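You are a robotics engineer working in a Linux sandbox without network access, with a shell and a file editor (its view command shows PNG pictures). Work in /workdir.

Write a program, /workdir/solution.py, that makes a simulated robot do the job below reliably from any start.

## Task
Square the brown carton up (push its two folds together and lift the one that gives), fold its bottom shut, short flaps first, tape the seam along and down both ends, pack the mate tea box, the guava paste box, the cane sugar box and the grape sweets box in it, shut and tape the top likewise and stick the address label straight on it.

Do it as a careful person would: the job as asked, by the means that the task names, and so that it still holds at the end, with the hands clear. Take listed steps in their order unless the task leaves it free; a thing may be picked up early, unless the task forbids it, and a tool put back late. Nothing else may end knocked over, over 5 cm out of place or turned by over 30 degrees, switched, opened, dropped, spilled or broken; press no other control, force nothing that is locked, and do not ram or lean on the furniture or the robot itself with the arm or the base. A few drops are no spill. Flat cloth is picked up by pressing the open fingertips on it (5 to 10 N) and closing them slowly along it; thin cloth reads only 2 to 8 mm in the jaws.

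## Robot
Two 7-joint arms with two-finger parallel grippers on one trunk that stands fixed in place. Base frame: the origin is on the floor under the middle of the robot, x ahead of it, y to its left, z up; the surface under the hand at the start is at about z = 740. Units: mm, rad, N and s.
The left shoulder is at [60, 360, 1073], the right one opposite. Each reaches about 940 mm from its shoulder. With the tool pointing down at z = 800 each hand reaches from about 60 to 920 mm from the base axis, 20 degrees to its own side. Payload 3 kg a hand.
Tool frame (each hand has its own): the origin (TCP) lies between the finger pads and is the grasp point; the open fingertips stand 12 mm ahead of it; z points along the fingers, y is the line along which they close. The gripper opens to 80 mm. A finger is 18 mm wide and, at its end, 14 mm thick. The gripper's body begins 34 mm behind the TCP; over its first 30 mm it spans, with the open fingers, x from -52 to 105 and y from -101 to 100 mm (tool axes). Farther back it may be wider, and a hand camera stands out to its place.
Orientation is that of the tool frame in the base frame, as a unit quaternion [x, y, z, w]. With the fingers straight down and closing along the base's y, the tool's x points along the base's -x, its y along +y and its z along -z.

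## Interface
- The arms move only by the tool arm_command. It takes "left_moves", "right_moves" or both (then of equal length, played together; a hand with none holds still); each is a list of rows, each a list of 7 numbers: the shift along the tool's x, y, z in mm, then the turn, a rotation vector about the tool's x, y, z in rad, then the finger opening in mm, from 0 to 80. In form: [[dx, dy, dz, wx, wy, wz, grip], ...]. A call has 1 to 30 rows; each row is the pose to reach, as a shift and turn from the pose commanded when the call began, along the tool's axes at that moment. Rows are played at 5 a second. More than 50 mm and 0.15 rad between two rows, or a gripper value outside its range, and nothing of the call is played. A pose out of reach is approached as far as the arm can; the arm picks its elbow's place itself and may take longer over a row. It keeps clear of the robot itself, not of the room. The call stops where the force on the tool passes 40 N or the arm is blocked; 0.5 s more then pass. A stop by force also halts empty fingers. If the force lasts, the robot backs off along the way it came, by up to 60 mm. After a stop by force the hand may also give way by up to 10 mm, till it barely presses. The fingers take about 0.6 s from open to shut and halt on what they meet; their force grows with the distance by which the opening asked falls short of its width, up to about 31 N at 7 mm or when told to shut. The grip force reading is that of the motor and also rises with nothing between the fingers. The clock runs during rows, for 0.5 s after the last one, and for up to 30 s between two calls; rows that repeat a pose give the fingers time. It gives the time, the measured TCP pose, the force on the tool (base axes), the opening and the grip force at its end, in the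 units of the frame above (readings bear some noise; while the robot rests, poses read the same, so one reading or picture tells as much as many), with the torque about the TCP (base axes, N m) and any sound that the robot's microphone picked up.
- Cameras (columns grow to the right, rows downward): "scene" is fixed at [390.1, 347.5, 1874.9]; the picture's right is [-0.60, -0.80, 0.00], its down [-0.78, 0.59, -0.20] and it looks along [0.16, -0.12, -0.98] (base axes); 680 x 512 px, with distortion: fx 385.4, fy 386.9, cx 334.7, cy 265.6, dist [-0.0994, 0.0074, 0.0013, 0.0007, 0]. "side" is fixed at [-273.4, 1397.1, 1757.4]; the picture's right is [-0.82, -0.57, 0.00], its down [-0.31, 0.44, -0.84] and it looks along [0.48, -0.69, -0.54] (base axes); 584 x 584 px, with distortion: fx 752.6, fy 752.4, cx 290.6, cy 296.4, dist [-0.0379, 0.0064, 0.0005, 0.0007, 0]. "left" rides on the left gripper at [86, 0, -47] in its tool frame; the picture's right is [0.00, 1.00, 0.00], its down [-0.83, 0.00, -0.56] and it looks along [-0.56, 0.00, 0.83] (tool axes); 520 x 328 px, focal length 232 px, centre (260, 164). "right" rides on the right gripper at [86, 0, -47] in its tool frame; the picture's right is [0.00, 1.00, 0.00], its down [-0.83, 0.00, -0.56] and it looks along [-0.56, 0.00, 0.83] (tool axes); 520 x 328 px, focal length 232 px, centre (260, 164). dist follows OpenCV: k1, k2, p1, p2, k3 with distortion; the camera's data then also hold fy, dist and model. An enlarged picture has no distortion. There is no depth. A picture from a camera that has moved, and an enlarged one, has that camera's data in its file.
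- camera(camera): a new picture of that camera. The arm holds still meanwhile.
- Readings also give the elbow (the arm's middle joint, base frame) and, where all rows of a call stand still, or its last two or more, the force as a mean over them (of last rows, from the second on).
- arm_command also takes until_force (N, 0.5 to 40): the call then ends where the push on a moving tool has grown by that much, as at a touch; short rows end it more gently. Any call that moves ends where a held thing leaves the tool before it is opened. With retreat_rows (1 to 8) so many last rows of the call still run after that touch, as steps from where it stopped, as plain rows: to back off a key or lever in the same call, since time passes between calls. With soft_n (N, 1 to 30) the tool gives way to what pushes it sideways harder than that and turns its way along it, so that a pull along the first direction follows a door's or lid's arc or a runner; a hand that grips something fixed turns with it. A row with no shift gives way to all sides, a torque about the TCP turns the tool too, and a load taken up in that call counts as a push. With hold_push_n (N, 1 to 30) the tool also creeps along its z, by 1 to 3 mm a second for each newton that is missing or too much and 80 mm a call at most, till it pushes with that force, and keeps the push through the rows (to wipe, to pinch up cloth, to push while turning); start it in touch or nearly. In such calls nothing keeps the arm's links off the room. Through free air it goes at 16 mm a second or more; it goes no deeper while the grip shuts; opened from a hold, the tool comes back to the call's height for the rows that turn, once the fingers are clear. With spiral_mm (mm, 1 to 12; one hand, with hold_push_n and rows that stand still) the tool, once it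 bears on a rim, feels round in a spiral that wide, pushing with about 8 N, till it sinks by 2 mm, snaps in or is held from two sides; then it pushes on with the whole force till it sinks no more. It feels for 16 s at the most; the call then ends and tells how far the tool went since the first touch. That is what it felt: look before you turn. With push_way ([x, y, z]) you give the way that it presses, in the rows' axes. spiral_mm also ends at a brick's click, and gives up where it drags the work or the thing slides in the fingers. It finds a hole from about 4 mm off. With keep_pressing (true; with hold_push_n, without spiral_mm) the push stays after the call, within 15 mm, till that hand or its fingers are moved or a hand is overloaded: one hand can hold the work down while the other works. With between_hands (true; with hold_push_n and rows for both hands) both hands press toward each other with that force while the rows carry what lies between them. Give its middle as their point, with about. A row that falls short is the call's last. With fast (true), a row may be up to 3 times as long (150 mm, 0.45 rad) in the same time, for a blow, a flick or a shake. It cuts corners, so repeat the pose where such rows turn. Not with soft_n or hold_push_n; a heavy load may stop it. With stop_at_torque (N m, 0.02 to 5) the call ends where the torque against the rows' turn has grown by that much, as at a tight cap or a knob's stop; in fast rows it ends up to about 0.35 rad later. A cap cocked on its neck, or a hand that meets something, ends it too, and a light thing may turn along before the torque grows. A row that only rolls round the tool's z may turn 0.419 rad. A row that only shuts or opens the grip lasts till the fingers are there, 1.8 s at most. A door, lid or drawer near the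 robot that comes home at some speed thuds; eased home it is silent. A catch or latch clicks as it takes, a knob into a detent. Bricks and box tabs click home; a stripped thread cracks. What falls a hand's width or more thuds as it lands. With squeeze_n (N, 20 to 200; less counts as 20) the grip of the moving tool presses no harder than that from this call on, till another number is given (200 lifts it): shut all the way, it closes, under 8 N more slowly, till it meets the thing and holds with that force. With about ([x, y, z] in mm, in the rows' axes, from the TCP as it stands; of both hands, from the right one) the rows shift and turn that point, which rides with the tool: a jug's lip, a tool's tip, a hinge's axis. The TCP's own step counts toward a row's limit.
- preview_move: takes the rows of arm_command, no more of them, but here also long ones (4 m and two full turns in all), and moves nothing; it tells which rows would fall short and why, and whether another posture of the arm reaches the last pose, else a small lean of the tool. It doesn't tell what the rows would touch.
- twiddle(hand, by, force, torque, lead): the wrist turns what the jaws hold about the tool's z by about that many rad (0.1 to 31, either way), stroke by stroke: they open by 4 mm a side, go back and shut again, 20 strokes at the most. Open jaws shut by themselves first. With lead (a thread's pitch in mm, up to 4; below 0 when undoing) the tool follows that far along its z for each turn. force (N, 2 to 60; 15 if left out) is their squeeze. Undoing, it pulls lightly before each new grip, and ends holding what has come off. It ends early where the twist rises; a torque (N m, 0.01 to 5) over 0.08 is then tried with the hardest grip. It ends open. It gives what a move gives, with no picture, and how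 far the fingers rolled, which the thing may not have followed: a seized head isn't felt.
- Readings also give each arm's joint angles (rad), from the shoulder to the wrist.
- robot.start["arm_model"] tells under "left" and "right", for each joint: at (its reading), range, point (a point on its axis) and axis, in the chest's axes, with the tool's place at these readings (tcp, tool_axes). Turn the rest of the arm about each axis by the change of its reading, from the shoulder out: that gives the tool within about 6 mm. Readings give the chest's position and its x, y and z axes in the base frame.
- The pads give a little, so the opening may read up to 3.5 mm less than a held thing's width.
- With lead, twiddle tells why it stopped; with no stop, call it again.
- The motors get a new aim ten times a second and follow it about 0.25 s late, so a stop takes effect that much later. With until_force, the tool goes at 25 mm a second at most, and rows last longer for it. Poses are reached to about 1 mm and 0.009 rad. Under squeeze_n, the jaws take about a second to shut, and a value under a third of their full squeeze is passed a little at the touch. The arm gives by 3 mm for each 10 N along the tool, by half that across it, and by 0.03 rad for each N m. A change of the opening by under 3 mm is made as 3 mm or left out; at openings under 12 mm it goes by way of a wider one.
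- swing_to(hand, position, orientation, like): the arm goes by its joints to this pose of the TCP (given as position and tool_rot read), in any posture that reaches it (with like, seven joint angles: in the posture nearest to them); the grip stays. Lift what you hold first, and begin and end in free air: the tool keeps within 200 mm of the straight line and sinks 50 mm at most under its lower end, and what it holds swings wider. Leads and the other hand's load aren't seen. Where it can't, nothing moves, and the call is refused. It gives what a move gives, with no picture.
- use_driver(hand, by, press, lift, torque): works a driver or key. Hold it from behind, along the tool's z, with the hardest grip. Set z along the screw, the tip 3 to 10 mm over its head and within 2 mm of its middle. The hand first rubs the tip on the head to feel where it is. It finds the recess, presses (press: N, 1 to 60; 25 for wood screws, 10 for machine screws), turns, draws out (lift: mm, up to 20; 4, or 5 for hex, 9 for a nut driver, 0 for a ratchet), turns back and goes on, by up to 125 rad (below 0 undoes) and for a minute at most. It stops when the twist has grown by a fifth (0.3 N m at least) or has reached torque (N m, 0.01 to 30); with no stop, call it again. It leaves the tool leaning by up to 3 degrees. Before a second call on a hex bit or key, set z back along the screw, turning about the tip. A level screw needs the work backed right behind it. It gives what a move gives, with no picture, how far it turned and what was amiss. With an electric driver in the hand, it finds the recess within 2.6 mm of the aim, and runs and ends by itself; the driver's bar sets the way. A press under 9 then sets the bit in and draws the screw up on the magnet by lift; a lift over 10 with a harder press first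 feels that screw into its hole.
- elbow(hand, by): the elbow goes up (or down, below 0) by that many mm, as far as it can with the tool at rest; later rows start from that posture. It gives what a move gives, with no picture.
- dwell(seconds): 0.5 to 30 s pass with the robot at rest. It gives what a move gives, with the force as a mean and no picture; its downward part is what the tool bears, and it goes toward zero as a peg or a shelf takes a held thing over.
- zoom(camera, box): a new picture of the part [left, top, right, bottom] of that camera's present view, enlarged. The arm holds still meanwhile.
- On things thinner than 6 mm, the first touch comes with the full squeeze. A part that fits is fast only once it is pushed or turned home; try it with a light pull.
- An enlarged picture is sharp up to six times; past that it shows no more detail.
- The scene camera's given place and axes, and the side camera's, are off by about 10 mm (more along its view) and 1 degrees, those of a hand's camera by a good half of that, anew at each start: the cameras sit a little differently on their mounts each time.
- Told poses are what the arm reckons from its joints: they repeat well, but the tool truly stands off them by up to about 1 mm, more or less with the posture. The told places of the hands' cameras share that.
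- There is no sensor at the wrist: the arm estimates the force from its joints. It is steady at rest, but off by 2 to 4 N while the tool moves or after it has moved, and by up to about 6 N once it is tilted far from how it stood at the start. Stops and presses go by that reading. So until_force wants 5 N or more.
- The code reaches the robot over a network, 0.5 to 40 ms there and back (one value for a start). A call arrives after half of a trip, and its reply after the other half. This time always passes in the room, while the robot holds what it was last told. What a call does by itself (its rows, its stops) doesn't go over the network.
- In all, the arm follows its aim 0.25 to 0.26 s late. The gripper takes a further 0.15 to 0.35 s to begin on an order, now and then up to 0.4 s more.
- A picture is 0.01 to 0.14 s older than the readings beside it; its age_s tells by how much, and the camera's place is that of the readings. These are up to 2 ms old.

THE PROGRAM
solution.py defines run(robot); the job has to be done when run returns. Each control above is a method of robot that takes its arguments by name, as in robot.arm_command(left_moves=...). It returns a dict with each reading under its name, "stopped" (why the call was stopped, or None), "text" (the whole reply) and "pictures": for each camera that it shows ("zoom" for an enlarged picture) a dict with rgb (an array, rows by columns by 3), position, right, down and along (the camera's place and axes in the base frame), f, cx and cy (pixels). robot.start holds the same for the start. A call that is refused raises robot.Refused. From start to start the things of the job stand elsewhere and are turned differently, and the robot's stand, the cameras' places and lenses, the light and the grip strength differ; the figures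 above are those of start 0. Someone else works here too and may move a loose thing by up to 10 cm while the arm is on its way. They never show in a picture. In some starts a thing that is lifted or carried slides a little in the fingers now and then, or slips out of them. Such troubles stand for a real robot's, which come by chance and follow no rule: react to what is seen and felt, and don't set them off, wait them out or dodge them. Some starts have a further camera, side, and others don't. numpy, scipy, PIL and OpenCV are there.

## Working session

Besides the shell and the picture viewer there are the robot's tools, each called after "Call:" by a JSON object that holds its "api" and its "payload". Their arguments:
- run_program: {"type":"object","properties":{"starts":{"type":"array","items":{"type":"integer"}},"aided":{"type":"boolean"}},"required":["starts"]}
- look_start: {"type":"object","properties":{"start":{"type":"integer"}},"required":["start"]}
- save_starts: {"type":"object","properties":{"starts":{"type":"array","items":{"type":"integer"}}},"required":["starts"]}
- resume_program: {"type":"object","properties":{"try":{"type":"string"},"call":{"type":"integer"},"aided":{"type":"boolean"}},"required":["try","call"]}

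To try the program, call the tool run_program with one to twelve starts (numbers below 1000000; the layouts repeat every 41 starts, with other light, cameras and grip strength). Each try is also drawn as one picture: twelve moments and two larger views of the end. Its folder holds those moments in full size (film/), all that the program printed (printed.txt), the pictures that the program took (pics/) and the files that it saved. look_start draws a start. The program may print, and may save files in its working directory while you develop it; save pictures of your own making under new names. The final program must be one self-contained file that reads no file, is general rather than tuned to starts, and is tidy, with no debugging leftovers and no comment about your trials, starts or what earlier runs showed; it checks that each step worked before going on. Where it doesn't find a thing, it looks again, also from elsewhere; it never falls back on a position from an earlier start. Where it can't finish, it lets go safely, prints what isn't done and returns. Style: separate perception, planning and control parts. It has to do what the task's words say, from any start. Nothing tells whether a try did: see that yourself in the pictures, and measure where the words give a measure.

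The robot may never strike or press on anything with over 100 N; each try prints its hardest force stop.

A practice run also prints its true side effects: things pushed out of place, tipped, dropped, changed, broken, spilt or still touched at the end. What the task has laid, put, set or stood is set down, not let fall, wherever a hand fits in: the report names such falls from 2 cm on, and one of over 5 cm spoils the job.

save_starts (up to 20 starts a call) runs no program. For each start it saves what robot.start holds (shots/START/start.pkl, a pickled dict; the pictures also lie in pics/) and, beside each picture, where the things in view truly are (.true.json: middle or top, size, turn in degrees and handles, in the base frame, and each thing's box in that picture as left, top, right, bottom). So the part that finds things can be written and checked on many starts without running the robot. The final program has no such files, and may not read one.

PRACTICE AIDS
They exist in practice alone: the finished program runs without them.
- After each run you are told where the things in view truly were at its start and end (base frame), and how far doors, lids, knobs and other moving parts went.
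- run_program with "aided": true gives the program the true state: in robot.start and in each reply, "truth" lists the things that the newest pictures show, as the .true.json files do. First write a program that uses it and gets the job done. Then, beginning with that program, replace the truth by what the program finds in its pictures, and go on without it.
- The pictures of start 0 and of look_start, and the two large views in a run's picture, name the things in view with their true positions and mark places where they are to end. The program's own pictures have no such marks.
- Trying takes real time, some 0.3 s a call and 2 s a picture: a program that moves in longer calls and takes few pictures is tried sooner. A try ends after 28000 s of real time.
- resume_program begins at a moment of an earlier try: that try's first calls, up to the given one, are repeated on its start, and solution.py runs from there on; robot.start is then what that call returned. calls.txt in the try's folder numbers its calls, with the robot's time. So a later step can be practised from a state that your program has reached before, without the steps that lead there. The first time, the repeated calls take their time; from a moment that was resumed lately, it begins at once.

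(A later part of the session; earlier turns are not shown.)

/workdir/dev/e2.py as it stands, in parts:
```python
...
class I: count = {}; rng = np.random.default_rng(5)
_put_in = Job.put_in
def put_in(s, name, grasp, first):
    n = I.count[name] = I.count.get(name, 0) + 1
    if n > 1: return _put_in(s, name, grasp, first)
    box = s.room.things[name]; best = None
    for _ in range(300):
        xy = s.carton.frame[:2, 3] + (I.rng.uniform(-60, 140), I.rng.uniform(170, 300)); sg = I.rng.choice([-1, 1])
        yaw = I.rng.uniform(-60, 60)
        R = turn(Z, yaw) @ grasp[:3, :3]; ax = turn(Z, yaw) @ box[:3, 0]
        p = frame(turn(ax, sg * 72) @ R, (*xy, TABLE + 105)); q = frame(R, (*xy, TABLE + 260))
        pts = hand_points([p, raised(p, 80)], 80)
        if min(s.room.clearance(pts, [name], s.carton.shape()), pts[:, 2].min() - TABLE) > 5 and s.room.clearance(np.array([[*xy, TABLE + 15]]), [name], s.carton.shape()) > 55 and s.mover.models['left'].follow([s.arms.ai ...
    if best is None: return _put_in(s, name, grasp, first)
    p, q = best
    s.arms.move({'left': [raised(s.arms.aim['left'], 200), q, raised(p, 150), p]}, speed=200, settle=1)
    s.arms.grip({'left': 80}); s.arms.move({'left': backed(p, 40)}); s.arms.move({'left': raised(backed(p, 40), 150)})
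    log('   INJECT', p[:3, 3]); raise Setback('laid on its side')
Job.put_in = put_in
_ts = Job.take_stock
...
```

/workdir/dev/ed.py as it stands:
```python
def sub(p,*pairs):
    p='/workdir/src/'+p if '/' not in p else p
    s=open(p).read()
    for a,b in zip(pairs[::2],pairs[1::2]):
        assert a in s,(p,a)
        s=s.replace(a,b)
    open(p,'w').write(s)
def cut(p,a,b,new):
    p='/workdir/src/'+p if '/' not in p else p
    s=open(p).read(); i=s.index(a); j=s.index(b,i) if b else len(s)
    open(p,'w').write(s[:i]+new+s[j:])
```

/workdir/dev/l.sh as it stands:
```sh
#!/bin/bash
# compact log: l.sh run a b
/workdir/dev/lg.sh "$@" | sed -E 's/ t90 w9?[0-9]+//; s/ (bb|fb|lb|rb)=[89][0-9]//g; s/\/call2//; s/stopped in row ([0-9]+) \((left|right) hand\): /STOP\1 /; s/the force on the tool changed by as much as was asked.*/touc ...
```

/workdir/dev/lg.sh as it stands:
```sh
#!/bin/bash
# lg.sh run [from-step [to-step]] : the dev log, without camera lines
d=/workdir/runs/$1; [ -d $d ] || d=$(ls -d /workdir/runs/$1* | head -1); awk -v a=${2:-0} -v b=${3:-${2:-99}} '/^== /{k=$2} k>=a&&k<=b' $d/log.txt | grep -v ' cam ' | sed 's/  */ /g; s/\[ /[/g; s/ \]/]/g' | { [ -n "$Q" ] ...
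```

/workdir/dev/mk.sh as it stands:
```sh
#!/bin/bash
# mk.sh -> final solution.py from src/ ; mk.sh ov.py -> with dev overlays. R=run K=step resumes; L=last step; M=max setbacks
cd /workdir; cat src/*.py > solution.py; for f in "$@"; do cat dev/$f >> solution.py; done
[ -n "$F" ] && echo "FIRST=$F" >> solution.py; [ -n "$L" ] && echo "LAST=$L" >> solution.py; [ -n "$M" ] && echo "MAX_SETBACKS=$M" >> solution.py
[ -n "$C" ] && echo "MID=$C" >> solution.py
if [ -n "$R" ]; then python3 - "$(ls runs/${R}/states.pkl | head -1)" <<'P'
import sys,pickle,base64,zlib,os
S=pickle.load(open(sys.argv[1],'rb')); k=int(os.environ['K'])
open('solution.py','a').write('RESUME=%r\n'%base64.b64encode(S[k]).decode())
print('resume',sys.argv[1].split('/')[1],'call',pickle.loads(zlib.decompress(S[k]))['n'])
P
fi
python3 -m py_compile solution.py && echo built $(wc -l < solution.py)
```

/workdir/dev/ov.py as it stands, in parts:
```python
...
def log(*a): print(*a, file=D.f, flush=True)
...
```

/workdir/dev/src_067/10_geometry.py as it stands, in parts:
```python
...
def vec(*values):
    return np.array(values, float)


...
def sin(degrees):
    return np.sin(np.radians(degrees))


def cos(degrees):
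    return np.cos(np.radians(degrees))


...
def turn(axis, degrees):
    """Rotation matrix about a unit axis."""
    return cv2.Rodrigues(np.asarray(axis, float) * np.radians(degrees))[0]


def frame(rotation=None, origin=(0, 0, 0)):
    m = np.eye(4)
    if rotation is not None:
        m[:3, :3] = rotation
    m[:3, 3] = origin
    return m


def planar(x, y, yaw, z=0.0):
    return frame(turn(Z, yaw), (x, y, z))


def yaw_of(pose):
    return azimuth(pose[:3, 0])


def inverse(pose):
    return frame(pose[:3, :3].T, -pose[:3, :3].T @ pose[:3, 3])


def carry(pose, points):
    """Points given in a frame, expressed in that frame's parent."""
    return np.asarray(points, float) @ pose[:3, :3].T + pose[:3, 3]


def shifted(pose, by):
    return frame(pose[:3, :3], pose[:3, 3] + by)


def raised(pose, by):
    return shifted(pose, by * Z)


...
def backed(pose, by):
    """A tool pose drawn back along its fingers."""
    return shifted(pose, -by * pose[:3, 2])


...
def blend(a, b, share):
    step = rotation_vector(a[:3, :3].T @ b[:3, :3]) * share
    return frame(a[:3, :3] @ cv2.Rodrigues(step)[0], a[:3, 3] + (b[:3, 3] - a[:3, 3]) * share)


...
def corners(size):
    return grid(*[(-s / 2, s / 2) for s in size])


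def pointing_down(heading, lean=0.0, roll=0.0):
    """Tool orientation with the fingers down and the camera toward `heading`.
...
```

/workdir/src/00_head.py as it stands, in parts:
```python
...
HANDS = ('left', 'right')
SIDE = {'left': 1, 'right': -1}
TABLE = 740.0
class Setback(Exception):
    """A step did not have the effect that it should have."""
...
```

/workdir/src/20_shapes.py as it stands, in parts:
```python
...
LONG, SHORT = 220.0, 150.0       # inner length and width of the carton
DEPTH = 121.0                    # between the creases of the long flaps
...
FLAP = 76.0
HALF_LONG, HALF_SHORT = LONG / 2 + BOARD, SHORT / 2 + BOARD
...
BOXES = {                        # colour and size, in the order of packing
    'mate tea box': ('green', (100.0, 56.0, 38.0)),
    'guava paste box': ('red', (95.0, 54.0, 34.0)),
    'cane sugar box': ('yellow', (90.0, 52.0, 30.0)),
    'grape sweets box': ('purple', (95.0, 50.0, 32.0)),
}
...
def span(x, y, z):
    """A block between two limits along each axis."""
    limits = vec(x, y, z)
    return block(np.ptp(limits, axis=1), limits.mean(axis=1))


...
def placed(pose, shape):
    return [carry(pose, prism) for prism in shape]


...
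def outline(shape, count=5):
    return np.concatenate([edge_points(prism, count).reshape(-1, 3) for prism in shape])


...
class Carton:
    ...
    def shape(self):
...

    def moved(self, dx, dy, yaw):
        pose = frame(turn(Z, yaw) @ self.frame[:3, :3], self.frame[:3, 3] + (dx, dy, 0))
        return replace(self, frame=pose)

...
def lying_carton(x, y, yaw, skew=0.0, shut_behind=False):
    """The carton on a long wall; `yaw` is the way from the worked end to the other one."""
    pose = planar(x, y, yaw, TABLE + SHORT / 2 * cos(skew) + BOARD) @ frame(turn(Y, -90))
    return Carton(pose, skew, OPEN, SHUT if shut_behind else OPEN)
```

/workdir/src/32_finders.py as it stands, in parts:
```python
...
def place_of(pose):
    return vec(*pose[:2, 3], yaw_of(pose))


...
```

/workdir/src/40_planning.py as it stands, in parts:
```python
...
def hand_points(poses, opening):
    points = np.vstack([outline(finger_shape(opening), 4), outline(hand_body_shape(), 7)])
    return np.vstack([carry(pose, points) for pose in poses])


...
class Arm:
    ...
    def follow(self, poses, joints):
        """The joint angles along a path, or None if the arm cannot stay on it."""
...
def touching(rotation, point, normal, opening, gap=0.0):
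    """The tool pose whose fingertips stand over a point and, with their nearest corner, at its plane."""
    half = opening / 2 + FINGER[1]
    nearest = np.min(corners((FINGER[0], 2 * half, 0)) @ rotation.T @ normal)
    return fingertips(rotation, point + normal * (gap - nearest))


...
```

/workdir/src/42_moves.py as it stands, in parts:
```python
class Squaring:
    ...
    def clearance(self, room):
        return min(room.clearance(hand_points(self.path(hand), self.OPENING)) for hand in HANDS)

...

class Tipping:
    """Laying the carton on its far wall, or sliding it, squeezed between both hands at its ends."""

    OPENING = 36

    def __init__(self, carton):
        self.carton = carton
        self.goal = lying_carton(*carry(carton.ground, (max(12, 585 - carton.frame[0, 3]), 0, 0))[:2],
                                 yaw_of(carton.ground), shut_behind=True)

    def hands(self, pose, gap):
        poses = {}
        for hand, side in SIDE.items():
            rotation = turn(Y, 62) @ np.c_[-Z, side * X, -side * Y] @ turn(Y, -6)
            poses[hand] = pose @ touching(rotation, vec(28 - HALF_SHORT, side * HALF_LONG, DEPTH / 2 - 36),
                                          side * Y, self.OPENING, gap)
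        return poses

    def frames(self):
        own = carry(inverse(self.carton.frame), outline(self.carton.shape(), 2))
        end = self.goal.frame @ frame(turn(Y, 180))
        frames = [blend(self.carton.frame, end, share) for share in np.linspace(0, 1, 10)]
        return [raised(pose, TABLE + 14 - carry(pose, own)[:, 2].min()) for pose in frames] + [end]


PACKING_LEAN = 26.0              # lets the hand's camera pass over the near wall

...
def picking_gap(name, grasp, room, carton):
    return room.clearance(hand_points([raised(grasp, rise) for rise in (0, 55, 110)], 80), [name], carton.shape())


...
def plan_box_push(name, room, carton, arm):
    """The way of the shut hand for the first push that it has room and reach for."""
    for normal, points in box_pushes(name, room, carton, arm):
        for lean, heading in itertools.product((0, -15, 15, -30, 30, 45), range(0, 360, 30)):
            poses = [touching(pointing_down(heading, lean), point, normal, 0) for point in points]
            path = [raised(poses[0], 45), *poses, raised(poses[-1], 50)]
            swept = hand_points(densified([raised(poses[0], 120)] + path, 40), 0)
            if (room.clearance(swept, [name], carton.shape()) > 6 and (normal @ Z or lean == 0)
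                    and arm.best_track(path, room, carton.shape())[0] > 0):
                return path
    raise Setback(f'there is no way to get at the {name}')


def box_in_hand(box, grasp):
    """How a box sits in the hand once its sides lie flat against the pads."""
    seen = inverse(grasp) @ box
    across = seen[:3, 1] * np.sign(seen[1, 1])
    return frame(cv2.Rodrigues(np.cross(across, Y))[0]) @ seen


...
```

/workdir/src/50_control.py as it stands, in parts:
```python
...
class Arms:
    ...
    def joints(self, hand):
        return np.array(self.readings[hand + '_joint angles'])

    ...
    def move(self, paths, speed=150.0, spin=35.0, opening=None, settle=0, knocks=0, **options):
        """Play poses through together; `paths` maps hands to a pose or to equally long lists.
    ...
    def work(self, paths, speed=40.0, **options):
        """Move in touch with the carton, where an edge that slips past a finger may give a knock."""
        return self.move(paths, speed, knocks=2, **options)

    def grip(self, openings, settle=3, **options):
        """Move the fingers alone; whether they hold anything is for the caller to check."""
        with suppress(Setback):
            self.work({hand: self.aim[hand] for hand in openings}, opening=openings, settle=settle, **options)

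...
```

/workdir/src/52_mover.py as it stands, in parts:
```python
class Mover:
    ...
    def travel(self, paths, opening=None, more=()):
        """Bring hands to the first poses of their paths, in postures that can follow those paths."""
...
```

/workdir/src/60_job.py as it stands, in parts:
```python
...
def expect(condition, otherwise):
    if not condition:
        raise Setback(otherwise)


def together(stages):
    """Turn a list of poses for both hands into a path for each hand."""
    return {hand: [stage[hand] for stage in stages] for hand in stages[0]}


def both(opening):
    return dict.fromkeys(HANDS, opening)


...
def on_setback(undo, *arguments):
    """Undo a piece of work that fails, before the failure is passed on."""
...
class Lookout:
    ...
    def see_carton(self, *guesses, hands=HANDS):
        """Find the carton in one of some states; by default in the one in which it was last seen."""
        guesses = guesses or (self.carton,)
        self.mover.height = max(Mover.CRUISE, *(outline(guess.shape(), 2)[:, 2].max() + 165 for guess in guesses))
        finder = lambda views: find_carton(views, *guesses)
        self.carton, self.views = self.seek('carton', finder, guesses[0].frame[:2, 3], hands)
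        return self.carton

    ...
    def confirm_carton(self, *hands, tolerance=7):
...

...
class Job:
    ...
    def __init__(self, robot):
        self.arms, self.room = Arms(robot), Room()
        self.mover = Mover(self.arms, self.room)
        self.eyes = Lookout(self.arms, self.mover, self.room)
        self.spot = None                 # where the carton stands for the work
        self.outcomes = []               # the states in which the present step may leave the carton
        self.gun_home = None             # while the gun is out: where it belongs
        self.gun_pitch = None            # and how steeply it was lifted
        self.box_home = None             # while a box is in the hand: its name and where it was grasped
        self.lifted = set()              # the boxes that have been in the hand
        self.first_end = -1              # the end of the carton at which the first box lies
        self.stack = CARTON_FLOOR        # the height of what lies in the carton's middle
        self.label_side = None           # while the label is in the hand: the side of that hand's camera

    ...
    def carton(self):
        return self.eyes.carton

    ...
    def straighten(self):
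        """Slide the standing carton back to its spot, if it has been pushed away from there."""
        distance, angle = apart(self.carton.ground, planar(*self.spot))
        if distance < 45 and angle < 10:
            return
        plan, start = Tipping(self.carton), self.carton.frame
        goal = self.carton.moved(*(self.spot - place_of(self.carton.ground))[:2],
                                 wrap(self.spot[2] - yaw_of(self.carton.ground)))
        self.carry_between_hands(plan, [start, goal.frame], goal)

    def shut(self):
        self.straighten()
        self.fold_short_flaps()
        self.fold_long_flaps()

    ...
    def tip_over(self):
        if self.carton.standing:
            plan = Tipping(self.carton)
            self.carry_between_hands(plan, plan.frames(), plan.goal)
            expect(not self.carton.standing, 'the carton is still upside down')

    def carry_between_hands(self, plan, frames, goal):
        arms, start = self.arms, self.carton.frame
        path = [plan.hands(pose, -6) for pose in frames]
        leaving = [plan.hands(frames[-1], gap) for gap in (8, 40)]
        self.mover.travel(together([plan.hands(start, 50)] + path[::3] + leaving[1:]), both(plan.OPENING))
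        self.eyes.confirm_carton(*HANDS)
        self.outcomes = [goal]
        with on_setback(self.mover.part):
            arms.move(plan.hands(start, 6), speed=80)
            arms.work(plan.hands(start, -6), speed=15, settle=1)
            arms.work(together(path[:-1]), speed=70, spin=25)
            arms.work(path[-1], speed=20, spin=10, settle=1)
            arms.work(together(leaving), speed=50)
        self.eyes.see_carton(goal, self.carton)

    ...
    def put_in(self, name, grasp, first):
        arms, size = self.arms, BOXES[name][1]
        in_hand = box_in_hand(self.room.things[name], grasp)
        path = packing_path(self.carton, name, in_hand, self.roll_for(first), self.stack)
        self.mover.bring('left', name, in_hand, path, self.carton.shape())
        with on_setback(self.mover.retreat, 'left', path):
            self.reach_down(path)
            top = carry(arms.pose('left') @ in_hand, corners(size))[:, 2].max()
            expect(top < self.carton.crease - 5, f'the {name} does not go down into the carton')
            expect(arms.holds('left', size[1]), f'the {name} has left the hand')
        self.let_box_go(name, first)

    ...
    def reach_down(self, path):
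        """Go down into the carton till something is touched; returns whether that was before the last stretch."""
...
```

Call:
{"api": "resume_program", "payload": {"try": "067_start4", "call": 235, "aided": true}}

```text
start 4: the program ran to its end; ended at 882 s after 374 calls; force stops 5, the hardest at 187 N; side effects: parcel label is still touched; cane sugar box was let fall 4 cm into its place; picture: runs/072_start4/film.png
truly, at the start (base frame, mm): brown carton middle [626.0, 170.0, 742.0], turned -87.0 degrees; mate tea box middle [495.0, 360.0, 759.0], turned 10.0 degrees; brown carton inside top [571.0, 166.0, 818.0], turned -87.0 degrees; guava paste box middle [566.0, 451.0, 757.0], turned -7.0 degrees; cane sugar box middle [639.0, 339.0, 755.0], turned -170.0 degrees; grape sweets box middle [743.0, 408.0, 756.0], turned 95.0 degrees; address label middle [509.0, -388.0, 815.0], turned -101.0 degrees; table football ball middle [592.0, 541.0, 763.0], turned 164.0 degrees; small wooden dish middle [597.0, 546.0, 754.0], turned -110.0 degrees; brown carton back bottom flap middle [536.0, 14.0, 751.0], turned to 0.0 degrees (shut 90.0, open 0.0); brown carton right bottom flap middle [542.0, -21.0, 744.0], turned to -0.0 degrees (shut 90.0, open 0.0); brown carton left bottom flap middle [529.0, 199.0, 748.0], turned to 0.0 degrees (shut 90.0, open 0.0); brown carton left wall middle [624.0, 205.0, 748.0], turned to 2.0 degrees (shut 90.0, open 0.0); brown carton front bottom flap middle [527.0, 164.0, 742.0], turned to 0.0 degrees (shut 90.0, open 0.0); brown carton back wall middle [635.0, 20.0, 751.0], turned to 178.0 degrees (shut 90.0, open 0.0); brown carton right wall middle [637.0, -15.0, 744.0], turned to 2.0 degrees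 (shut 90.0, open 0.0)
truly, at the end (base frame, mm): brown carton middle [606.0, 16.0, 802.0], turned -75.0 degrees; mate tea box middle [542.0, -84.0, 766.0], turned -167.0 degrees; brown carton inside top [532.0, -3.0, 748.0], turned -75.0 degrees; guava paste box middle [521.0, 0.0, 761.0], turned -163.0 degrees; cane sugar box middle [550.0, 22.0, 793.0], turned -178.0 degrees; grape sweets box middle [743.0, 408.0, 756.0], turned 95.0 degrees; address label middle [509.0, -389.0, 815.0], turned -101.0 degrees; brown carton left top flap middle [504.0, 105.0, 897.0], turned to -1.3 degrees (shut 90.0, open 0.0); brown carton right top flap middle [560.0, -113.0, 897.0], turned to -0.1 degrees (shut 90.0, open 0.0); brown carton left wall middle [504.0, 104.0, 802.0], turned to 89.0 degrees (shut 90.0, open 0.0); brown carton right wall middle [560.0, -113.0, 802.0], turned to 89.0 degrees (shut 90.0, open 0.0); brown carton left bottom flap middle [514.0, 67.0, 745.0], turned to 89.8 degrees (shut 90.0, open 0.0); brown carton right bottom flap middle [550.0, -76.0, 745.0], turned to 89.8 degrees (shut 90.0, open 0.0); brown carton back top flap middle [428.0, -33.0, 886.0], turned to -53.6 degrees (shut 90.0, open 0.0); brown carton back wall middle [458.0, -25.0, 802.0], turned to 91.0 degrees (shut 90.0, open 0.0); brown carton back bottom flap middle [495.0, -15.0, 742.0], turned to 90.1 degrees (shut 90.0, open 0.0)
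truly, parts that move: brown carton back bottom flap turns from 90 (shut) to 0 (open) degrees: 0 at the start, -2.4 to 90.4 on the way, 90.1 at the end; brown carton right bottom flap turns from 90 (shut) to 0 (open) degrees: -0 at the start, -0 to 150.4 on the way, 89.8 at the end; brown carton left bottom flap turns from 90 (shut) to 0 (open) degrees: 0 at the start, 0 to 149.8 on the way, 89.8 at the end; brown carton left wall turns from 90 (shut) to 0 (open) degrees: 2 at the start, 2 to 135 on the way, 89 at the end; brown carton front bottom flap turns from 90 (shut) to 0 (open) degrees: 0 at the start, 0 to 90.4 on the way, 90.1 at the end; brown carton back wall turns from 90 (shut) to 0 (open) degrees: 178 at the start, 45 to 178 on the way, 91 at the end; brown carton right wall turns from 90 (shut) to 0 (open) degrees: 2 at the start, 2 to 135 on the way, 89 at the end; brown carton left top flap turns from 90 (shut) to 0 (open) degrees: 0 at the start, -4.4 to 0 on the way, -1.3 at the end
packing the mate tea box: laid on its side
packing the guava paste box: laid on its side
packing the cane sugar box: laid on its side
packing the cane sugar box: the fingers do not get round the cane sugar box
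packing the cane sugar box: the fingers have missed the cane sugar box
packing the cane sugar box: the fingers have missed the cane sugar box
packing the grape sweets box: stopped in row 9 (right hand): the force on the tool passed its limit at 101 N (the readings are from after the stop); the commanded pose is now the measured one
packing the grape sweets box: stopped in row 9 (right hand): the force on the tool passed its limit at 93 N (the readings are from after the stop); the commanded pose is now the measured one
packing the grape sweets box: stopped in row 9 (right hand): the force on the tool passed its limit at 87 N (the readings are from after the stop); the commanded pose is now the measured one
packing the grape sweets box: stopped in row 9 (right hand): the force on the tool passed its limit at 187 N (the readings are from after the stop); the commanded pose is now the measured one
packing the grape sweets box: stopped in row 9 (right hand): the arm was blocked (hand on something outside); the commanded pose is now the measured one
packing the grape sweets box: stopped in row 9 (right hand): the force on the tool passed its limit at 164 N (the readings are from after the stop); the commanded pose is now the measured one
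```

```bash
cd /workdir; r=$(ls -t runs | head -1); echo $r; W=300 dev/l.sh $r | grep -E "SETBACK|STOCK|INJECT|find_box|plan_box|way_to_box|MOVED|^==|END" | grep -v "way_to_box/travel" | sed 's/| C.*ft=-5.//' | cut -c1-170 | head -80
```

```text
072_start4
== 9 packing the mate tea box (after call 235)
 find_box -> (array([494.4, 360.5, 759.]), array([0., 0., 1.]))
 INJECT [563.7 240. 845.]
 SETBACK laid on its side
 STOCK [('mate', [-9, 173, 759], 11, 0)]
== 9 packing the mate tea box (after call 258)
 find_box -> (array([564.1, 201.5, 759.]), array([0., 0., 1.]))
 find_box -> (array([563.6, 201.1, 759.]), array([0., 0., 1.]))
 plan_box_push -> (array([563.6, 203.7, 788.]), array([563.6, 263.7, 788.]), array([0. , -0.3, -1.]))
#275 421s take_box/way_to_box L[563 204 794] F[1.4 0. 2.3] w0  
#276 422s take_box/way_to_box L[563 204 791] F[-1.4 0.6 8.9] w1  
#277 426s take_box/way_to_box L[563 264 838] F[0.6 0.9 -0.8] w0  
 find_box -> (array([564. , 259.9, 759.]), array([0., 0., 1.]))
 find_box -> (array([564.1, 260.1, 759.]), array([0., 0., 1.]))
 find_box_inside -> [-11.5 -78.4 762.6]
== 10 packing the guava paste box (after call 323)
 find_box -> (array([565.5, 451. , 757.]), array([0., 0., 1.]))
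 INJECT [521. 217.2 845.]
 SETBACK laid on its side
 STOCK [('mate', [-12, -79, 766], -3, 0), ('guav', [-76, 170, 757], -43, 0)]
== 10 packing the guava paste box (after call 346)
 find_box -> (array([492.8, 195.1, 757.]), array([0., 0., 1.]))
 find_box -> (array([492.5, 195. , 757.]), array([0., 0., 1.]))
== 11 packing the cane sugar box (after call 389)
 find_box -> (array([638.7, 340.7, 755.]), array([0., 0., 1.]))
 INJECT [690. 243.4 845.]
 SETBACK laid on its side
 STOCK [('mate', [-11, -80, 766], -3, 0), ('guav', [-13, 7, 761], 3, 0), ('cane', [107, 175, 755], -18, 0)]
== 11 packing the cane sugar box (after call 412)
 find_box -> (array([674.8, 209.4, 755.]), array([0., 0., 1.]))
 find_box -> (array([674.4, 207.8, 755.]), array([0., 0., 1.]))
 SETBACK the fingers do not get round the cane sugar box
 STOCK [('mate', [-11, -79, 766], -3, 0), ('guav', [-12, 7, 761], 3, 0), ('cane', [113, 176, 755], -19, 0)]
== 11 packing the cane sugar box (after call 438)
 find_box -> (array([674.4, 208.1, 755.]), array([0., 0., 1.]))
 SETBACK the fingers have missed the cane sugar box
 MOVED mate tea box [561.0, -54.0, 766.0] [557.0, -59.0, 766.0] -180.0
 MOVED guava paste box [557.0, 32.0, 761.0] [553.0, 27.0, 761.0] -174.0
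 STOCK [('mate', [-12, -79, 766], -3, 0), ('guav', [-12, 7, 761], 3, 0), ('cane', [116, 173, 755], -17, 0)]
== 11 packing the cane sugar box (after call 465)
 find_box -> (array([673.4, 199.3, 755.]), array([0., 0., 1.]))
 SETBACK the fingers have missed the cane sugar box
 MOVED mate tea box [557.0, -59.0, 766.0] [554.0, -62.0, 766.0] -179.0
 MOVED guava paste box [553.0, 27.0, 761.0] [549.0, 24.0, 761.0] -174.0
 STOCK [('mate', [-12, -79, 766], -2, 0), ('guav', [-12, 7, 761], 3, 0), ('cane', [120, 165, 755], -16, 0)]
== 11 packing the cane sugar box (after call 492)
 find_box -> (array([672.6, 190.8, 755.]), array([0., 0., 1.]))
 MOVED mate tea box [554.0, -62.0, 766.0] [551.0, -67.0, 766.0] 179.0
 MOVED guava paste box [549.0, 24.0, 761.0] [548.0, 19.0, 761.0] -175.0
 MOVED mate tea box [551.0, -67.0, 766.0] [543.0, -77.0, 766.0] -175.0
 MOVED guava paste box [548.0, 19.0, 761.0] [532.0, 9.0, 761.0] -170.0
 MOVED mate tea box [543.0, -77.0, 766.0] [540.0, -87.0, 766.0] -168.0
 MOVED guava paste box [531.0, 8.0, 761.0] [520.0, -3.0, 761.0] -164.0
== 12 packing the grape sweets box (after call 531)
 MOVED red tape gun [680.0, -199.0, 769.0] [688.0, -199.0, 773.0] 13.0
 SETBACK STOP9 the force on the tool passed its limit at 101 N (the readings are from after the stop)
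 MOVED red tape gun [691.0, -200.0, 773.0] [694.0, -199.0, 769.0] 11.0
 STOCK [('mate', [-11, -79, 766], -2, 0), ('guav', [-10, 7, 761], 2, 0), ('cane', [24, 21, 793], -13, 0)]
== 12 packing the grape sweets box (after call 544)
 SETBACK STOP9 the force on the tool passed its limit at 93 N (the readings are from after the stop)
 MOVED red tape gun [694.0, -199.0, 769.0] [703.0, -198.0, 772.0] 11.0
 MOVED red tape gun [703.0, -198.0, 772.0] [706.0, -197.0, 769.0] 11.0
 STOCK [('mate', [-11, -80, 766], -2, 0), ('guav', [-10, 7, 761], 2, 0), ('cane', [24, 21, 793], -13, 0)]
== 12 packing the grape sweets box (after call 557)
 SETBACK STOP9 the force on the tool passed its limit at 87 N (the readings are from after the stop)
 MOVED red tape gun [706.0, -197.0, 769.0] [713.0, -195.0, 772.0] 11.0
 MOVED red tape gun [713.0, -195.0, 772.0] [716.0, -195.0, 769.0] 11.0
 STOCK [('mate', [-11, -79, 766], -2, 0), ('guav', [-10, 7, 761], 2, 0), ('cane', [23, 21, 793], -13, 0)]
== 12 packing the grape sweets box (after call 570)
 SETBACK STOP9 the force on the tool passed its limit at 187 N (the readings are from after the stop)
 MOVED red tape gun [716.0, -195.0, 769.0] [723.0, -193.0, 771.0] 12.0
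 STOCK [('mate', [-11, -80, 766], -2, 0), ('guav', [-10, 7, 761], 2, 0), ('cane', [23, 21, 793], -13, 0)]
== 12 packing the grape sweets box (after call 583)
 SETBACK STOP9 the arm was blocked (hand on something outside)
 STOCK [('mate', [-11, -79, 766], -2, 0), ('guav', [-10, 7, 761], 2, 0), ('cane', [24, 21, 793], -13, 0)]
== 12 packing the grape sweets box (after call 596)
 SETBACK STOP9 the force on the tool passed its limit at 164 N (the readings are from after the stop)
END 600 C[606 16 802] y-75 bt=-54 ft=-82
```

```bash
cd /workdir; W=300 Q=1 dev/l.sh 072_start4 | awk '/after call 412/{p=1} /after call 465/{p=0} p' | grep -v "rise\|stand_back\|REFUSED\|inside\|shows" | cut -c1-190 | head -40;  W=300 dev/l.sh 072_start4 | awk '/after call 492/{p=1} /after call 544/{p=0} p' | grep -v "rise\|stand_back\|REFUSED\|inside\|shows\|locate\|MOVED" | cut -c1-170 | tail -27
```

```text
== 11 packing the cane sugar box (after call 412)
#414 643s travel/swing R[519 -500 1129] F[0.7 1.5 -0.5] w80 q[0.5 -0.3 -0.7 2.2 -0.3 1.2 -1.6] | C[649 32 802] y-88 bt=-54 ft=-53 
#415 645s swing/swing swing_to L[575 -34 1130] F[-0.9 -0.3 0.] w80 q[0.7 0.5 0.1 1.2 -0.3 1.7 -0.8] | C[649 32 802] y-88 bt=-54 ft=-53 
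#417 646s look_from/travel L[575 -34 1130] F[-0.4 0.2 -0.9] w80 q[0.7 0.5 0.1 1.2 -0.3 1.7 -0.8] R[552 -331 1130] F[0. 0.6 -1.1] w80 q[0.6 -0.2 -0.5 2.1 -0.2 1.2 -1.4] | C[649 32 802] y-88 b
#421 650s look_from/travel L[599 441 1130] F[-1. -1.2 1.9] w80 q[0.2 -0.1 -0.3 2. -0.1 1.2 -1.7] | C[649 32 802] y-88 bt=-54 ft=-53 
 locate other [674.8 209.4 165.3] score 0.76 sup 0.88/94 cane sugar box err[0.8 3.4] 1.3
 locate other [673.3 215.9 164.7] score 0.86 sup 0.67/81 cane sugar box err[-0.7 9.9] 0.7
 locate other [673. 244. 72.8] score 0.83 sup 0.38/44 cane sugar box err[-1. 38.] -1.2
 find_box -> (array([674.8, 209.4, 755.]), array([0., 0., 1.]))
#424 651s look_from/travel L[635 309 1130] F[0.2 0.2 -0.2] w80 q[0.3 0.1 -0.2 1.8 -0.1 1.2 -1.4] | C[649 32 802] y-88 bt=-54 ft=-53 
 locate other [674.4 207.8 162.5] score 0.78 sup 0.96/122 cane sugar box err[0.4 1.8] -1.5
 locate other [673.5 207.9 163.9] score 0.87 sup 0.47/62 cane sugar box err[-0.5 1.9] -0.1
 locate other [660.4 229.3 73.1] score 0.85 sup 0.54/63 cane sugar box err[-13.6 23.3] -0.9
 find_box -> (array([674.4, 207.8, 755.]), array([0., 0., 1.]))
#427 655s take_box/travel L[668 209 1145] F[1. -0.7 -0.1] w80 q[0.3 0.7 -0.2 0.9 0.4 2.1 -0.1] | C[649 32 802] y-88 bt=-54 ft=-53 
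#428 657s take_box/travel L[669 210 824] F[2. 1. 4.2] w80 q[0.3 0.9 -0.2 1.4 0.4 1.4 -0.3] | C[649 32 802] y-88 bt=-54 ft=-87 
 locate other [673.6 207.2 163.7] score 0.00 sup 0.64/274 cane sugar box err[-0.4 1.2] -0.3
#430 660s pack/take_box L[673 210 797] F[3.8 0.1 1.4] w80 | C[647 31 802] y-88 bt=-54 ft=-115 STOP2 touch
 SETBACK the fingers do not get round the cane sugar box
#436 668s look_from/travel L[552 217 1130] F[1.1 -0.6 -1.] w80 q[0.4 -0.1 -0.1 2.1 -0.1 1.2 -1.2] R[553 -162 1130] F[-1. -0.1 0.5] w80 q[0.7 -0.1 -0.3 2. -0.1 1.2 -1.1] | C[646 31 802] y-88 
 carton [569.2 25.7 2.5] skew 0.6 [-61.5 -53.3 2. 0.4] sup 0.91/1405 moved [-3.8 -2.2 0.7] err[-0.1 -1.2 0.3] 0.5 | C[646 31 802] y-88 bt=-54 ft=-64
 STOCK [('mate', [-11, -79, 766], -3, 0), ('guav', [-12, 7, 761], 3, 0), ('cane', [113, 176, 755], -19, 0)]
== 11 packing the cane sugar box (after call 438)
#440 671s travel/swing R[520 -498 1130] F[1.9 1.5 -0.8] w80 q[0.5 -0.3 -0.7 2.2 -0.3 1.2 -1.6] | C[646 31 802] y-88 bt=-54 ft=-64 
#441 673s swing/swing swing_to L[572 -36 1130] F[-0.7 -0.9 -1.] w80 q[0.7 0.5 0.1 1.2 -0.3 1.7 -0.8] | C[646 31 802] y-88 bt=-54 ft=-64 
#443 676s look_from/travel L[572 -36 1130] F[-1.1 -1.3 0.2] w80 q[0.7 0.5 0.1 1.2 -0.3 1.7 -0.8] R[549 -334 1131] F[0.6 1.1 -0.7] w80 q[0.6 -0.2 -0.5 2.1 -0.2 1.2 -1.4] | C[646 31 802] y-88 
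#447 678s look_from/travel L[634 308 1131] F[-0.1 1.7 -0.6] w80 q[0.3 0.1 -0.1 1.8 -0.1 1.3 -1.4] | C[646 31 802] y-88 bt=-54 ft=-64 
 locate other [674.4 208.1 165.2] score 0.78 sup 0.99/126 cane sugar box err[0.4 2.1] 1.2
 locate other [672.7 208.1 163.9] score 0.87 sup 0.46/60 cane sugar box err[-1.3 2.1] -0.1
 locate other [660.4 228.9 72.8] score 0.85 sup 0.53/61 cane sugar box err[-13.6 22.9] -1.2
 find_box -> (array([674.4, 208.1, 755.]), array([0., 0., 1.]))
#450 682s take_box/travel L[668 210 1154] F[1.3 -0.7 -0.8] w80 q[0.2 0.5 -0.2 1.2 0.4 1.9 -0.1] | C[646 31 802] y-88 bt=-54 ft=-64 
#451 684s take_box/travel L[668 210 829] F[1. -0.7 -1.2] w80 q[0.3 0.8 -0.2 1.6 0.5 1.2 -0.3] | C[646 31 802] y-88 bt=-54 ft=-64 
 locate other [673.8 206.9 163.7] score 0.00 sup 0.62/260 cane sugar box err[-0.2 0.9] -0.3
#453 687s pack/take_box L[670 210 778] F[2.1 3.1 7.9] w80 | C[646 31 802] y-88 bt=-54 ft=-122 
#454 689s grip_gently/grip L[670 211 777] F[2.9 2.1 6.5] w55 | C[646 31 802] y-88 bt=-54 ft=-123 f0.0
#455 691s grip_gently/grip L[670 211 777] F[1.6 3.9 6.5] w48 | C[646 30 802] y-88 bt=-54 ft=-123 f0.0
#456 692s grip_gently/grip L[670 211 777] F[3.4 3.9 5.8] w45 | C[646 30 802] y-88 bt=-54 ft=-123 f0.9
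#457 695s on_setback/grip L[672 212 779] F[2. 1.1 2.8] w80 | C[645 30 802] y-88 bt=-54 ft=-114 
 SETBACK the fingers have missed the cane sugar box
#501 748s look_from/travel L[633 300 1130] F[-0.9 -0.8 0.7] w80 | C[638 23 802] y-87 bt=-54 ft=-72 
 find_box -> (array([672.6, 190.8, 755.]), array([0., 0., 1.]))
#504 751s take_box/travel L[667 192 1130] F[-0.9 -1.3 0.6] w80 | C[638 23 802] y-87 bt=-54 ft=-72 
#505 754s take_box/travel L[667 192 823] F[-0.8 0.6 4.9] w80 | C[636 16 802] y-89 bt=-54 ft=-111 
#507 757s pack/take_box L[667 193 768] F[1. -0.6 3.6] w80 | C[619 14 802] y-83 bt=-54 ft=-144 
#508 759s grip_gently/grip L[667 192 768] F[1.4 1. 0.4] w55 | C[618 14 802] y-82 bt=-54 ft=-143 f0.1
#509 760s grip_gently/grip L[667 192 768] F[2.7 -1.1 1.8] w52 | C[618 14 802] y-82 bt=-54 ft=-142 f11.7
#510 762s pack/take_box L[667 192 813] F[0. -1.4 -1.3] w52 | C[606 12 802] y-76 bt=-54 ft=-105 
#512 765s put_in/bring L[543 16 1013] F[1. 0.1 -0.9] w52 | C[606 12 802] y-76 bt=-54 ft=-82 
#513 766s put_in/reach_down L[544 17 923] F[-0.1 -1.9 -1.1] w52 | C[606 12 802] y-76 bt=-54 ft=-82 
#514 767s reach_down/raise_elbow elbow L[544 17 923] F[0. -1.8 -1.1] w52 | C[606 12 802] y-76 bt=-54 ft=-82 left hand out of reach, approached as far as the arm can: row 
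#515 771s put_in/reach_down L[544 16 847] F[1.8 -2.3 2.] w52 | C[606 15 802] y-76 bt=-54 ft=-84 lt=-4 STOP19 touch
#516 773s let_box_go/grip L[543 16 847] F[2.9 -3.6 2.9] w58 | C[606 15 802] y-76 bt=-54 ft=-84 lt=-4 
#517 774s put_in/let_box_go L[544 17 887] F[0.6 -1.2 -0.6] w58 | C[606 16 802] y-75 bt=-54 ft=-82 
#518 775s let_box_go/leave_carton L[543 17 887] F[1. -2.1 0.] w58 | C[606 16 802] y-75 bt=-54 ft=-82 
#522 780s look_from/travel L[543 207 1129] F[-0.4 -0.4 0.3] w80 R[541 -172 1130] F[1. -0.9 -1.2] w80 | C[606 16 802] y-75 bt=-54 ft=-82 
 carton [532.2 -4.8 14.8] skew 0.7 [-82.5 -53.7 1. 1.7] sup 0.89/1312 moved [-29.3 -22.1 11.7] err[0.2 -0.3 0.3] -0.2 | C[606 16 802] y-75 bt=-54 ft=-82
#526 783s travel/swing R[520 -499 1130] F[0.6 1.7 -1.1] w80 | C[606 16 802] y-75 bt=-54 ft=-82 
#527 786s swing/swing swing_to L[548 -65 1130] F[-0.5 -0.2 0.9] w80 | C[606 16 802] y-75 bt=-54 ft=-82 
#529 788s look_from/travel L[548 -65 1130] F[-0.4 -1.2 0.] w80 R[512 -365 1130] F[0.3 -0.6 -0.7] w80 | C[606 16 802] y-75 bt=-54 ft=-82 
== 12 packing the grape sweets box (after call 531)
#534 792s carry_between_hands/travel L[438 152 1183] F[4. -1.6 0.8] w36 R[527 -186 1184] F[-1.1 1.6 0.3] w36 | C[606 16 802] y-75 bt=-54 ft=-82 
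#535 794s carry_between_hands/travel L[440 151 865] F[4.7 1.9 9.] w36 R[531 -185 874] F[3.9 1.7 1.7] w36 | C[606 16 802] y-75 bt=-54 ft=-82 STOP9 the force on the tool pa
 SETBACK STOP9 the force on the tool passed its limit at 101 N (the readings are from after the stop)
#542 805s look_from/travel L[512 185 1130] F[-0.7 -0.3 0.8] w80 R[512 -195 1130] F[-0.1 1.1 -0.5] w80 | C[606 16 802] y-75 bt=-54 ft=-82 
 carton [532.4 -4.6 14.8] skew 0.6 [-82.8 -54.4 0.3 0.6] sup 0.94/1359 moved [0.2 0.2 0.] err[0.5 -0.1 0.3] -0.2 | C[606 16 802] y-75 bt=-54 ft=-82
 STOCK [('mate', [-11, -79, 766], -2, 0), ('guav', [-10, 7, 761], 2, 0), ('cane', [24, 21, 793], -13, 0)]
```

```bash
cd /workdir; cat > /tmp/e.py <<'E'
exec(open('dev/ed.py').read())
M='42_moves.py'; J='60_job.py'
sub('20_shapes.py','''    def moved(self, dx, dy, yaw):''','''    def bulk(self):
        """For a standing carton with its long flaps spread: the room that it takes up, seen from above."""
        far, near = (HALF_SHORT + FLAP * sin(np.clip(-flap, 0, 90)) for flap in self.flaps[:2])
        edge = self.crease + FLAP * cos(np.clip(-max(self.flaps[:2]), 0, 90))
        return placed(self.ground, [span((-near, far), (-LONG / 2, LONG / 2), (TABLE, edge)),
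                                    span((-HALF_SHORT, HALF_SHORT), (-HALF_LONG, HALF_LONG), (TABLE, self.crease + FLAP))])

    def moved(self, dx, dy, yaw):''')
sub(M,"for rise in (0, 55, 110)], 80), [name], carton.shape())","for rise in (0, 55, 110)], 80), [name], carton.bulk())")
sub(M,"room.clearance(swept, [name], carton.shape()) > 6","room.clearance(swept, [name], carton.bulk()) > 4")
cut(M,'class Tipping:','PACKING_LEAN','''SQUEEZING_OPENING = 36


def squeezing_poses(rotations, point, pose, gap):
    """Both hands against the end walls of a carton with that frame, at a point given for the left one."""
    return {hand: pose @ touching(rotations[hand], point * (1, side, 1), side * Y, SQUEEZING_OPENING, gap)
            for hand, side in SIDE.items()}


def sliding_hands(pose, gap):
    rotations = {hand: pointing_down(90 * side, 32) for hand, side in SIDE.items()}
    return squeezing_poses(rotations, vec(0, HALF_LONG, DEPTH / 2 - 28), pose, gap + 2)


def tipping_hands(pose, gap):
    rotations = {hand: turn(Y, 62) @ np.c_[-Z, side * X, -side * Y] @ turn(Y, -6) for hand, side in SIDE.items()}
    return squeezing_poses(rotations, vec(28 - HALF_SHORT, HALF_LONG, DEPTH / 2 - 36), pose, gap)


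def plan_tipping(carton):
    """The frames through which the carton is laid on its far wall, and how it then lies."""
    place = carry(carton.ground, (max(12, 585 - carton.frame[0, 3]), 0, 0))
    goal = lying_carton(*place[:2], yaw_of(carton.ground), shut_behind=True)
    own = carry(inverse(carton.frame), outline(carton.shape(), 2))
    end = goal.frame @ frame(turn(Y, 180))
    frames = [blend(carton.frame, end, share) for share in np.linspace(0, 1, 10)]
    return [raised(pose, TABLE + 14 - carry(pose, own)[:, 2].min()) for pose in frames] + [end], goal


''')
cut(J,"        plan, start = Tipping(self.carton)","    def shut(self)",'''        goal = self.carton.moved(*(self.spot - place_of(self.carton.ground)))
        self.carry_between_hands(sliding_hands, [self.carton.frame, goal.frame], goal)

''')
cut(J,"            plan = Tipping(self.carton)","        self.eyes.see_carton(goal, self.carton)",'''            self.carry_between_hands(tipping_hands, *plan_tipping(self.carton))
            expect(not self.carton.standing, 'the carton is still upside down')

    def carry_between_hands(self, hands, frames, goal):
        """Take the carton through some frames; `hands` gives the hands' poses for a frame and a gap."""
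        arms, start = self.arms, self.carton.frame
        path = [hands(pose, -6) for pose in frames]
        leaving = [hands(frames[-1], gap) for gap in (8, 40)]
        self.mover.travel(together([hands(start, 50)] + path[::3] + leaving[1:]), both(SQUEEZING_OPENING))
        self.eyes.confirm_carton(*HANDS)
        self.outcomes = [goal]
        with on_setback(self.mover.part):
            arms.move(hands(start, 6), speed=80)
            arms.work(hands(start, -6), speed=15, settle=1)
            arms.work(together(path[:-1]), speed=70, spin=25)
            arms.work(path[-1], speed=20, spin=10, settle=1)
            arms.work(together(leaving), speed=50)
''')
sub(J,'''            self.reach_down(path)
            top =''','''            if self.reach_down(path) and name not in self.balked:
                self.balked.add(name)
                raise Setback(f'the {name} meets something on its way down')
            top =''')
sub(J,'''        self.first_end = -1 ''','''        self.balked = set()              # and those that have been taken out again for not going down
        self.first_end = -1 ''')
cut('dev/e2.py','    box = s.room.things','Job.put_in = put_in','''    box = s.room.things[name]; best = None; L = BOXES[name][1][0]; ih = box_in_hand(box, grasp)
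    for _ in range(600):
        xy = s.carton.frame[:2, 3] + (I.rng.uniform(-60, 140), I.rng.uniform(190, 330))
        head = I.rng.uniform(90, 270); lean = np.degrees(np.arcsin(grasp[2, 0]))
        q = frame(pointing_down(head, -lean), (*xy, TABLE + 260))
        p = frame(pointing_down(head, -lean - 0) @ turn(Y, I.rng.choice([90, -90])), (*xy, 0)); p = raised(p, TABLE + 2 - carry(p @ ih, corners(BOXES[name][1]))[:, 2].min())
        pts = hand_points([p, raised(p, 80), backed(p, 50)], 80)
        if min(s.room.clearance(pts, [name], s.carton.bulk()), pts[:, 2].min() - TABLE + 3) > 5 and s.room.clearance(np.array([[*xy, TABLE + 15]]), [name], s.carton.shape()) > 60 and s.mover.models['left'].follow([s.arms.aim['left'], raised(s.arms.aim['left'], 200), q, raised(p, 150), p], s.arms.joints('left')) is not None: best = p, q; break
    if best is None: return _put_in(s, name, grasp, first)
    p, q = best
    s.arms.move({'left': [raised(s.arms.aim['left'], 200), q, raised(p, 150), raised(p, 10)]}, speed=200, settle=1)
    s.arms.move({'left': raised(p, -10)}, until_force=6); p = s.arms.aim['left']
    s.arms.grip({'left': 80})
    if list(BOXES).index(name) % 2 == 0:
        p = raised(p, 32); s.arms.move({'left': p}); sg = -np.sign(p[1, 1]) if I.rng.random() < .5 else np.sign(p[0, 1])
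        p = shifted(p, sg * 55 * p[:3, 1] + 12 * Z); s.arms.move({'left': p}, speed=30)
    s.arms.move({'left': [backed(p, 50), raised(backed(p, 50), 150)]})
    log('   INJECT', p[:3, 3]); raise Setback('laid on its side')
''')
E
python3 /tmp/e.py; grep -n Tipping dev/*.py src/*.py | head; M=12 L=12 R=067_start4 K=9 dev/mk.sh ov.py e2.py
```

```text
dev/t14.py:12:    t=Tipping(c0)
resume 067_start4 call 235
built 2471
```

Call:
{"api": "resume_program", "payload": {"try": "067_start4", "call": 235, "aided": true}}

```text
start 4: the program ran to its end; ended at 641 s after 177 calls; force stops 0; side effects: none; picture: runs/073_start4/film.png
truly, at the start (base frame, mm): brown carton middle [626.0, 170.0, 742.0], turned -87.0 degrees; mate tea box middle [495.0, 360.0, 759.0], turned 10.0 degrees; brown carton inside top [571.0, 166.0, 818.0], turned -87.0 degrees; guava paste box middle [566.0, 451.0, 757.0], turned -7.0 degrees; cane sugar box middle [639.0, 339.0, 755.0], turned -170.0 degrees; grape sweets box middle [743.0, 408.0, 756.0], turned 95.0 degrees; address label middle [509.0, -388.0, 815.0], turned -101.0 degrees; table football ball middle [592.0, 541.0, 763.0], turned 164.0 degrees; small wooden dish middle [597.0, 546.0, 754.0], turned -110.0 degrees; brown carton back bottom flap middle [536.0, 14.0, 751.0], turned to 0.0 degrees (shut 90.0, open 0.0); brown carton right bottom flap middle [542.0, -21.0, 744.0], turned to -0.0 degrees (shut 90.0, open 0.0); brown carton left bottom flap middle [529.0, 199.0, 748.0], turned to 0.0 degrees (shut 90.0, open 0.0); brown carton left wall middle [624.0, 205.0, 748.0], turned to 2.0 degrees (shut 90.0, open 0.0); brown carton front bottom flap middle [527.0, 164.0, 742.0], turned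 to 0.0 degrees (shut 90.0, open 0.0); brown carton back wall middle [635.0, 20.0, 751.0], turned to 178.0 degrees (shut 90.0, open 0.0); brown carton right wall middle [637.0, -15.0, 744.0], turned to 2.0 degrees (shut 90.0, open 0.0)
truly, at the end (base frame, mm): brown carton middle [650.0, 27.0, 802.0], turned -90.0 degrees; mate tea box middle [561.0, -53.0, 766.0], turned 176.0 degrees; guava paste box middle [562.0, 34.0, 763.0], turned -180.0 degrees; cane sugar box middle [563.0, 25.0, 794.0], turned 1.0 degrees; grape sweets box middle [561.0, 24.0, 825.0], turned 0.0 degrees; address label middle [509.0, -388.0, 815.0], turned -101.0 degrees; table football ball middle [592.0, 541.0, 763.0], turned 164.0 degrees; label feeder middle [535.0, -394.0, 777.0], turned -101.0 degrees; small wooden dish middle [597.0, 546.0, 754.0], turned -110.0 degrees
truly, parts that move: brown carton back bottom flap turns from 90 (shut) to 0 (open) degrees: 0 at the start, 0 to 90.3 on the way, 90.2 at the end; brown carton right bottom flap turns from 90 (shut) to 0 (open) degrees: -0 at the start, -0 to 90 on the way, 89.9 at the end; brown carton left bottom flap turns from 90 (shut) to 0 (open) degrees: 0 at the start, 0 to 90 on the way, 89.9 at the end; brown carton left wall turns from 90 (shut) to 0 (open) degrees: 2 at the start, 2 to 89 on the way, 89 at the end; brown carton front bottom flap turns from 90 (shut) to 0 (open) degrees: 0 at the start, 0 to 90.3 on the way, 90.2 at the end; brown carton back wall turns from 90 (shut) to 0 (open) degrees: 178 at the start, 91 to 178 on the way, 91 at the end; brown carton right wall turns from 90 (shut) to 0 (open) degrees: 2 at the start, 2 to 89 on the way, 89 at the end; brown carton right top flap turns from 90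 (shut) to 0 (open) degrees: -0 at the start, -0 to -0 on the way, -0 at the end
packing the grape sweets box: stopped in row 4 (left hand): the held thing left the tool; the commanded pose is now the measured one
Done.
```

```bash
cd /workdir; r=$(ls -t runs | head -1); echo $r; W=300 dev/l.sh $r | grep -E "SETBACK|STOCK|INJECT|find_box|plan_box|way_to_box|^==|END" | grep -v "way_to_box/travel" | sed 's/| C.*ft=-5.//; s/array//g' | cut -c1-170 | head -80
```

```text
073_start4
== 9 packing the mate tea box (after call 235)
 find_box -> (([494.8, 360.5, 759.]), ([0., 0., 1.]))
 find_box_inside -> [-13.4 -77.1 762.6]
== 10 packing the guava paste box (after call 277)
 find_box -> (([565.9, 450.7, 757.]), ([0., 0., 1.]))
== 11 packing the cane sugar box (after call 311)
 find_box -> (([638.8, 341.6, 755.]), ([0., 0., 1.]))
== 12 packing the grape sweets box (after call 345)
 find_box -> (([742.9, 409.1, 756.]), ([0., 0., 1.]))
 SETBACK STOP4 the held thing left the tool
 STOCK [('mate', [-13, -78, 766], -4, 0), ('guav', [-11, 9, 763], 0, 4), ('cane', [-10, 0, 794], 1, 4), ('grap', [173, 381, 756], -86, 0)]
== 12 packing the grape sweets box (after call 364)
 find_box -> (([743. , 407.8, 756.]), ([0., 0., 1.]))
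END 407 C[650 27 802] y-90 bt=-54 ft=-53
```

```bash
cd /workdir; cat > /tmp/e.py <<'E'
exec(open('dev/ed.py').read())
sub('dev/e2.py','Job.put_in = put_in','''Job.put_in = put_in
_bg = box_grasps
def box_grasps(name, pose, rolls=(0,)):
    if I.count.get(name): return _bg(name, pose, rolls)
    return [pose @ planar(0, 0, h) @ frame(pointing_down(0, 18), (-12, 0, BOXES[name][1][2] / 2 - 7)) for h in (0, 180)]''')
sub('dev/e2.py',"p = frame(pointing_down(head, -lean - 0) @ turn(Y, I.rng.choice([90, -90])), (*xy, 0))","p = frame(pointing_down(head, -72), (*xy, 0))")
sub('dev/e2.py',"q = frame(pointing_down(head, -lean)","q = frame(pointing_down(head, 0)")
sub('dev/e2.py',"pts[:, 2].min() - TABLE + 3","pts[:, 2].min() - TABLE + 4")
E
python3 /tmp/e.py;  M=12 L=12 R=067_start4 K=9 dev/mk.sh ov.py e2.py
```

```text
resume 067_start4 call 235
built 2475
```

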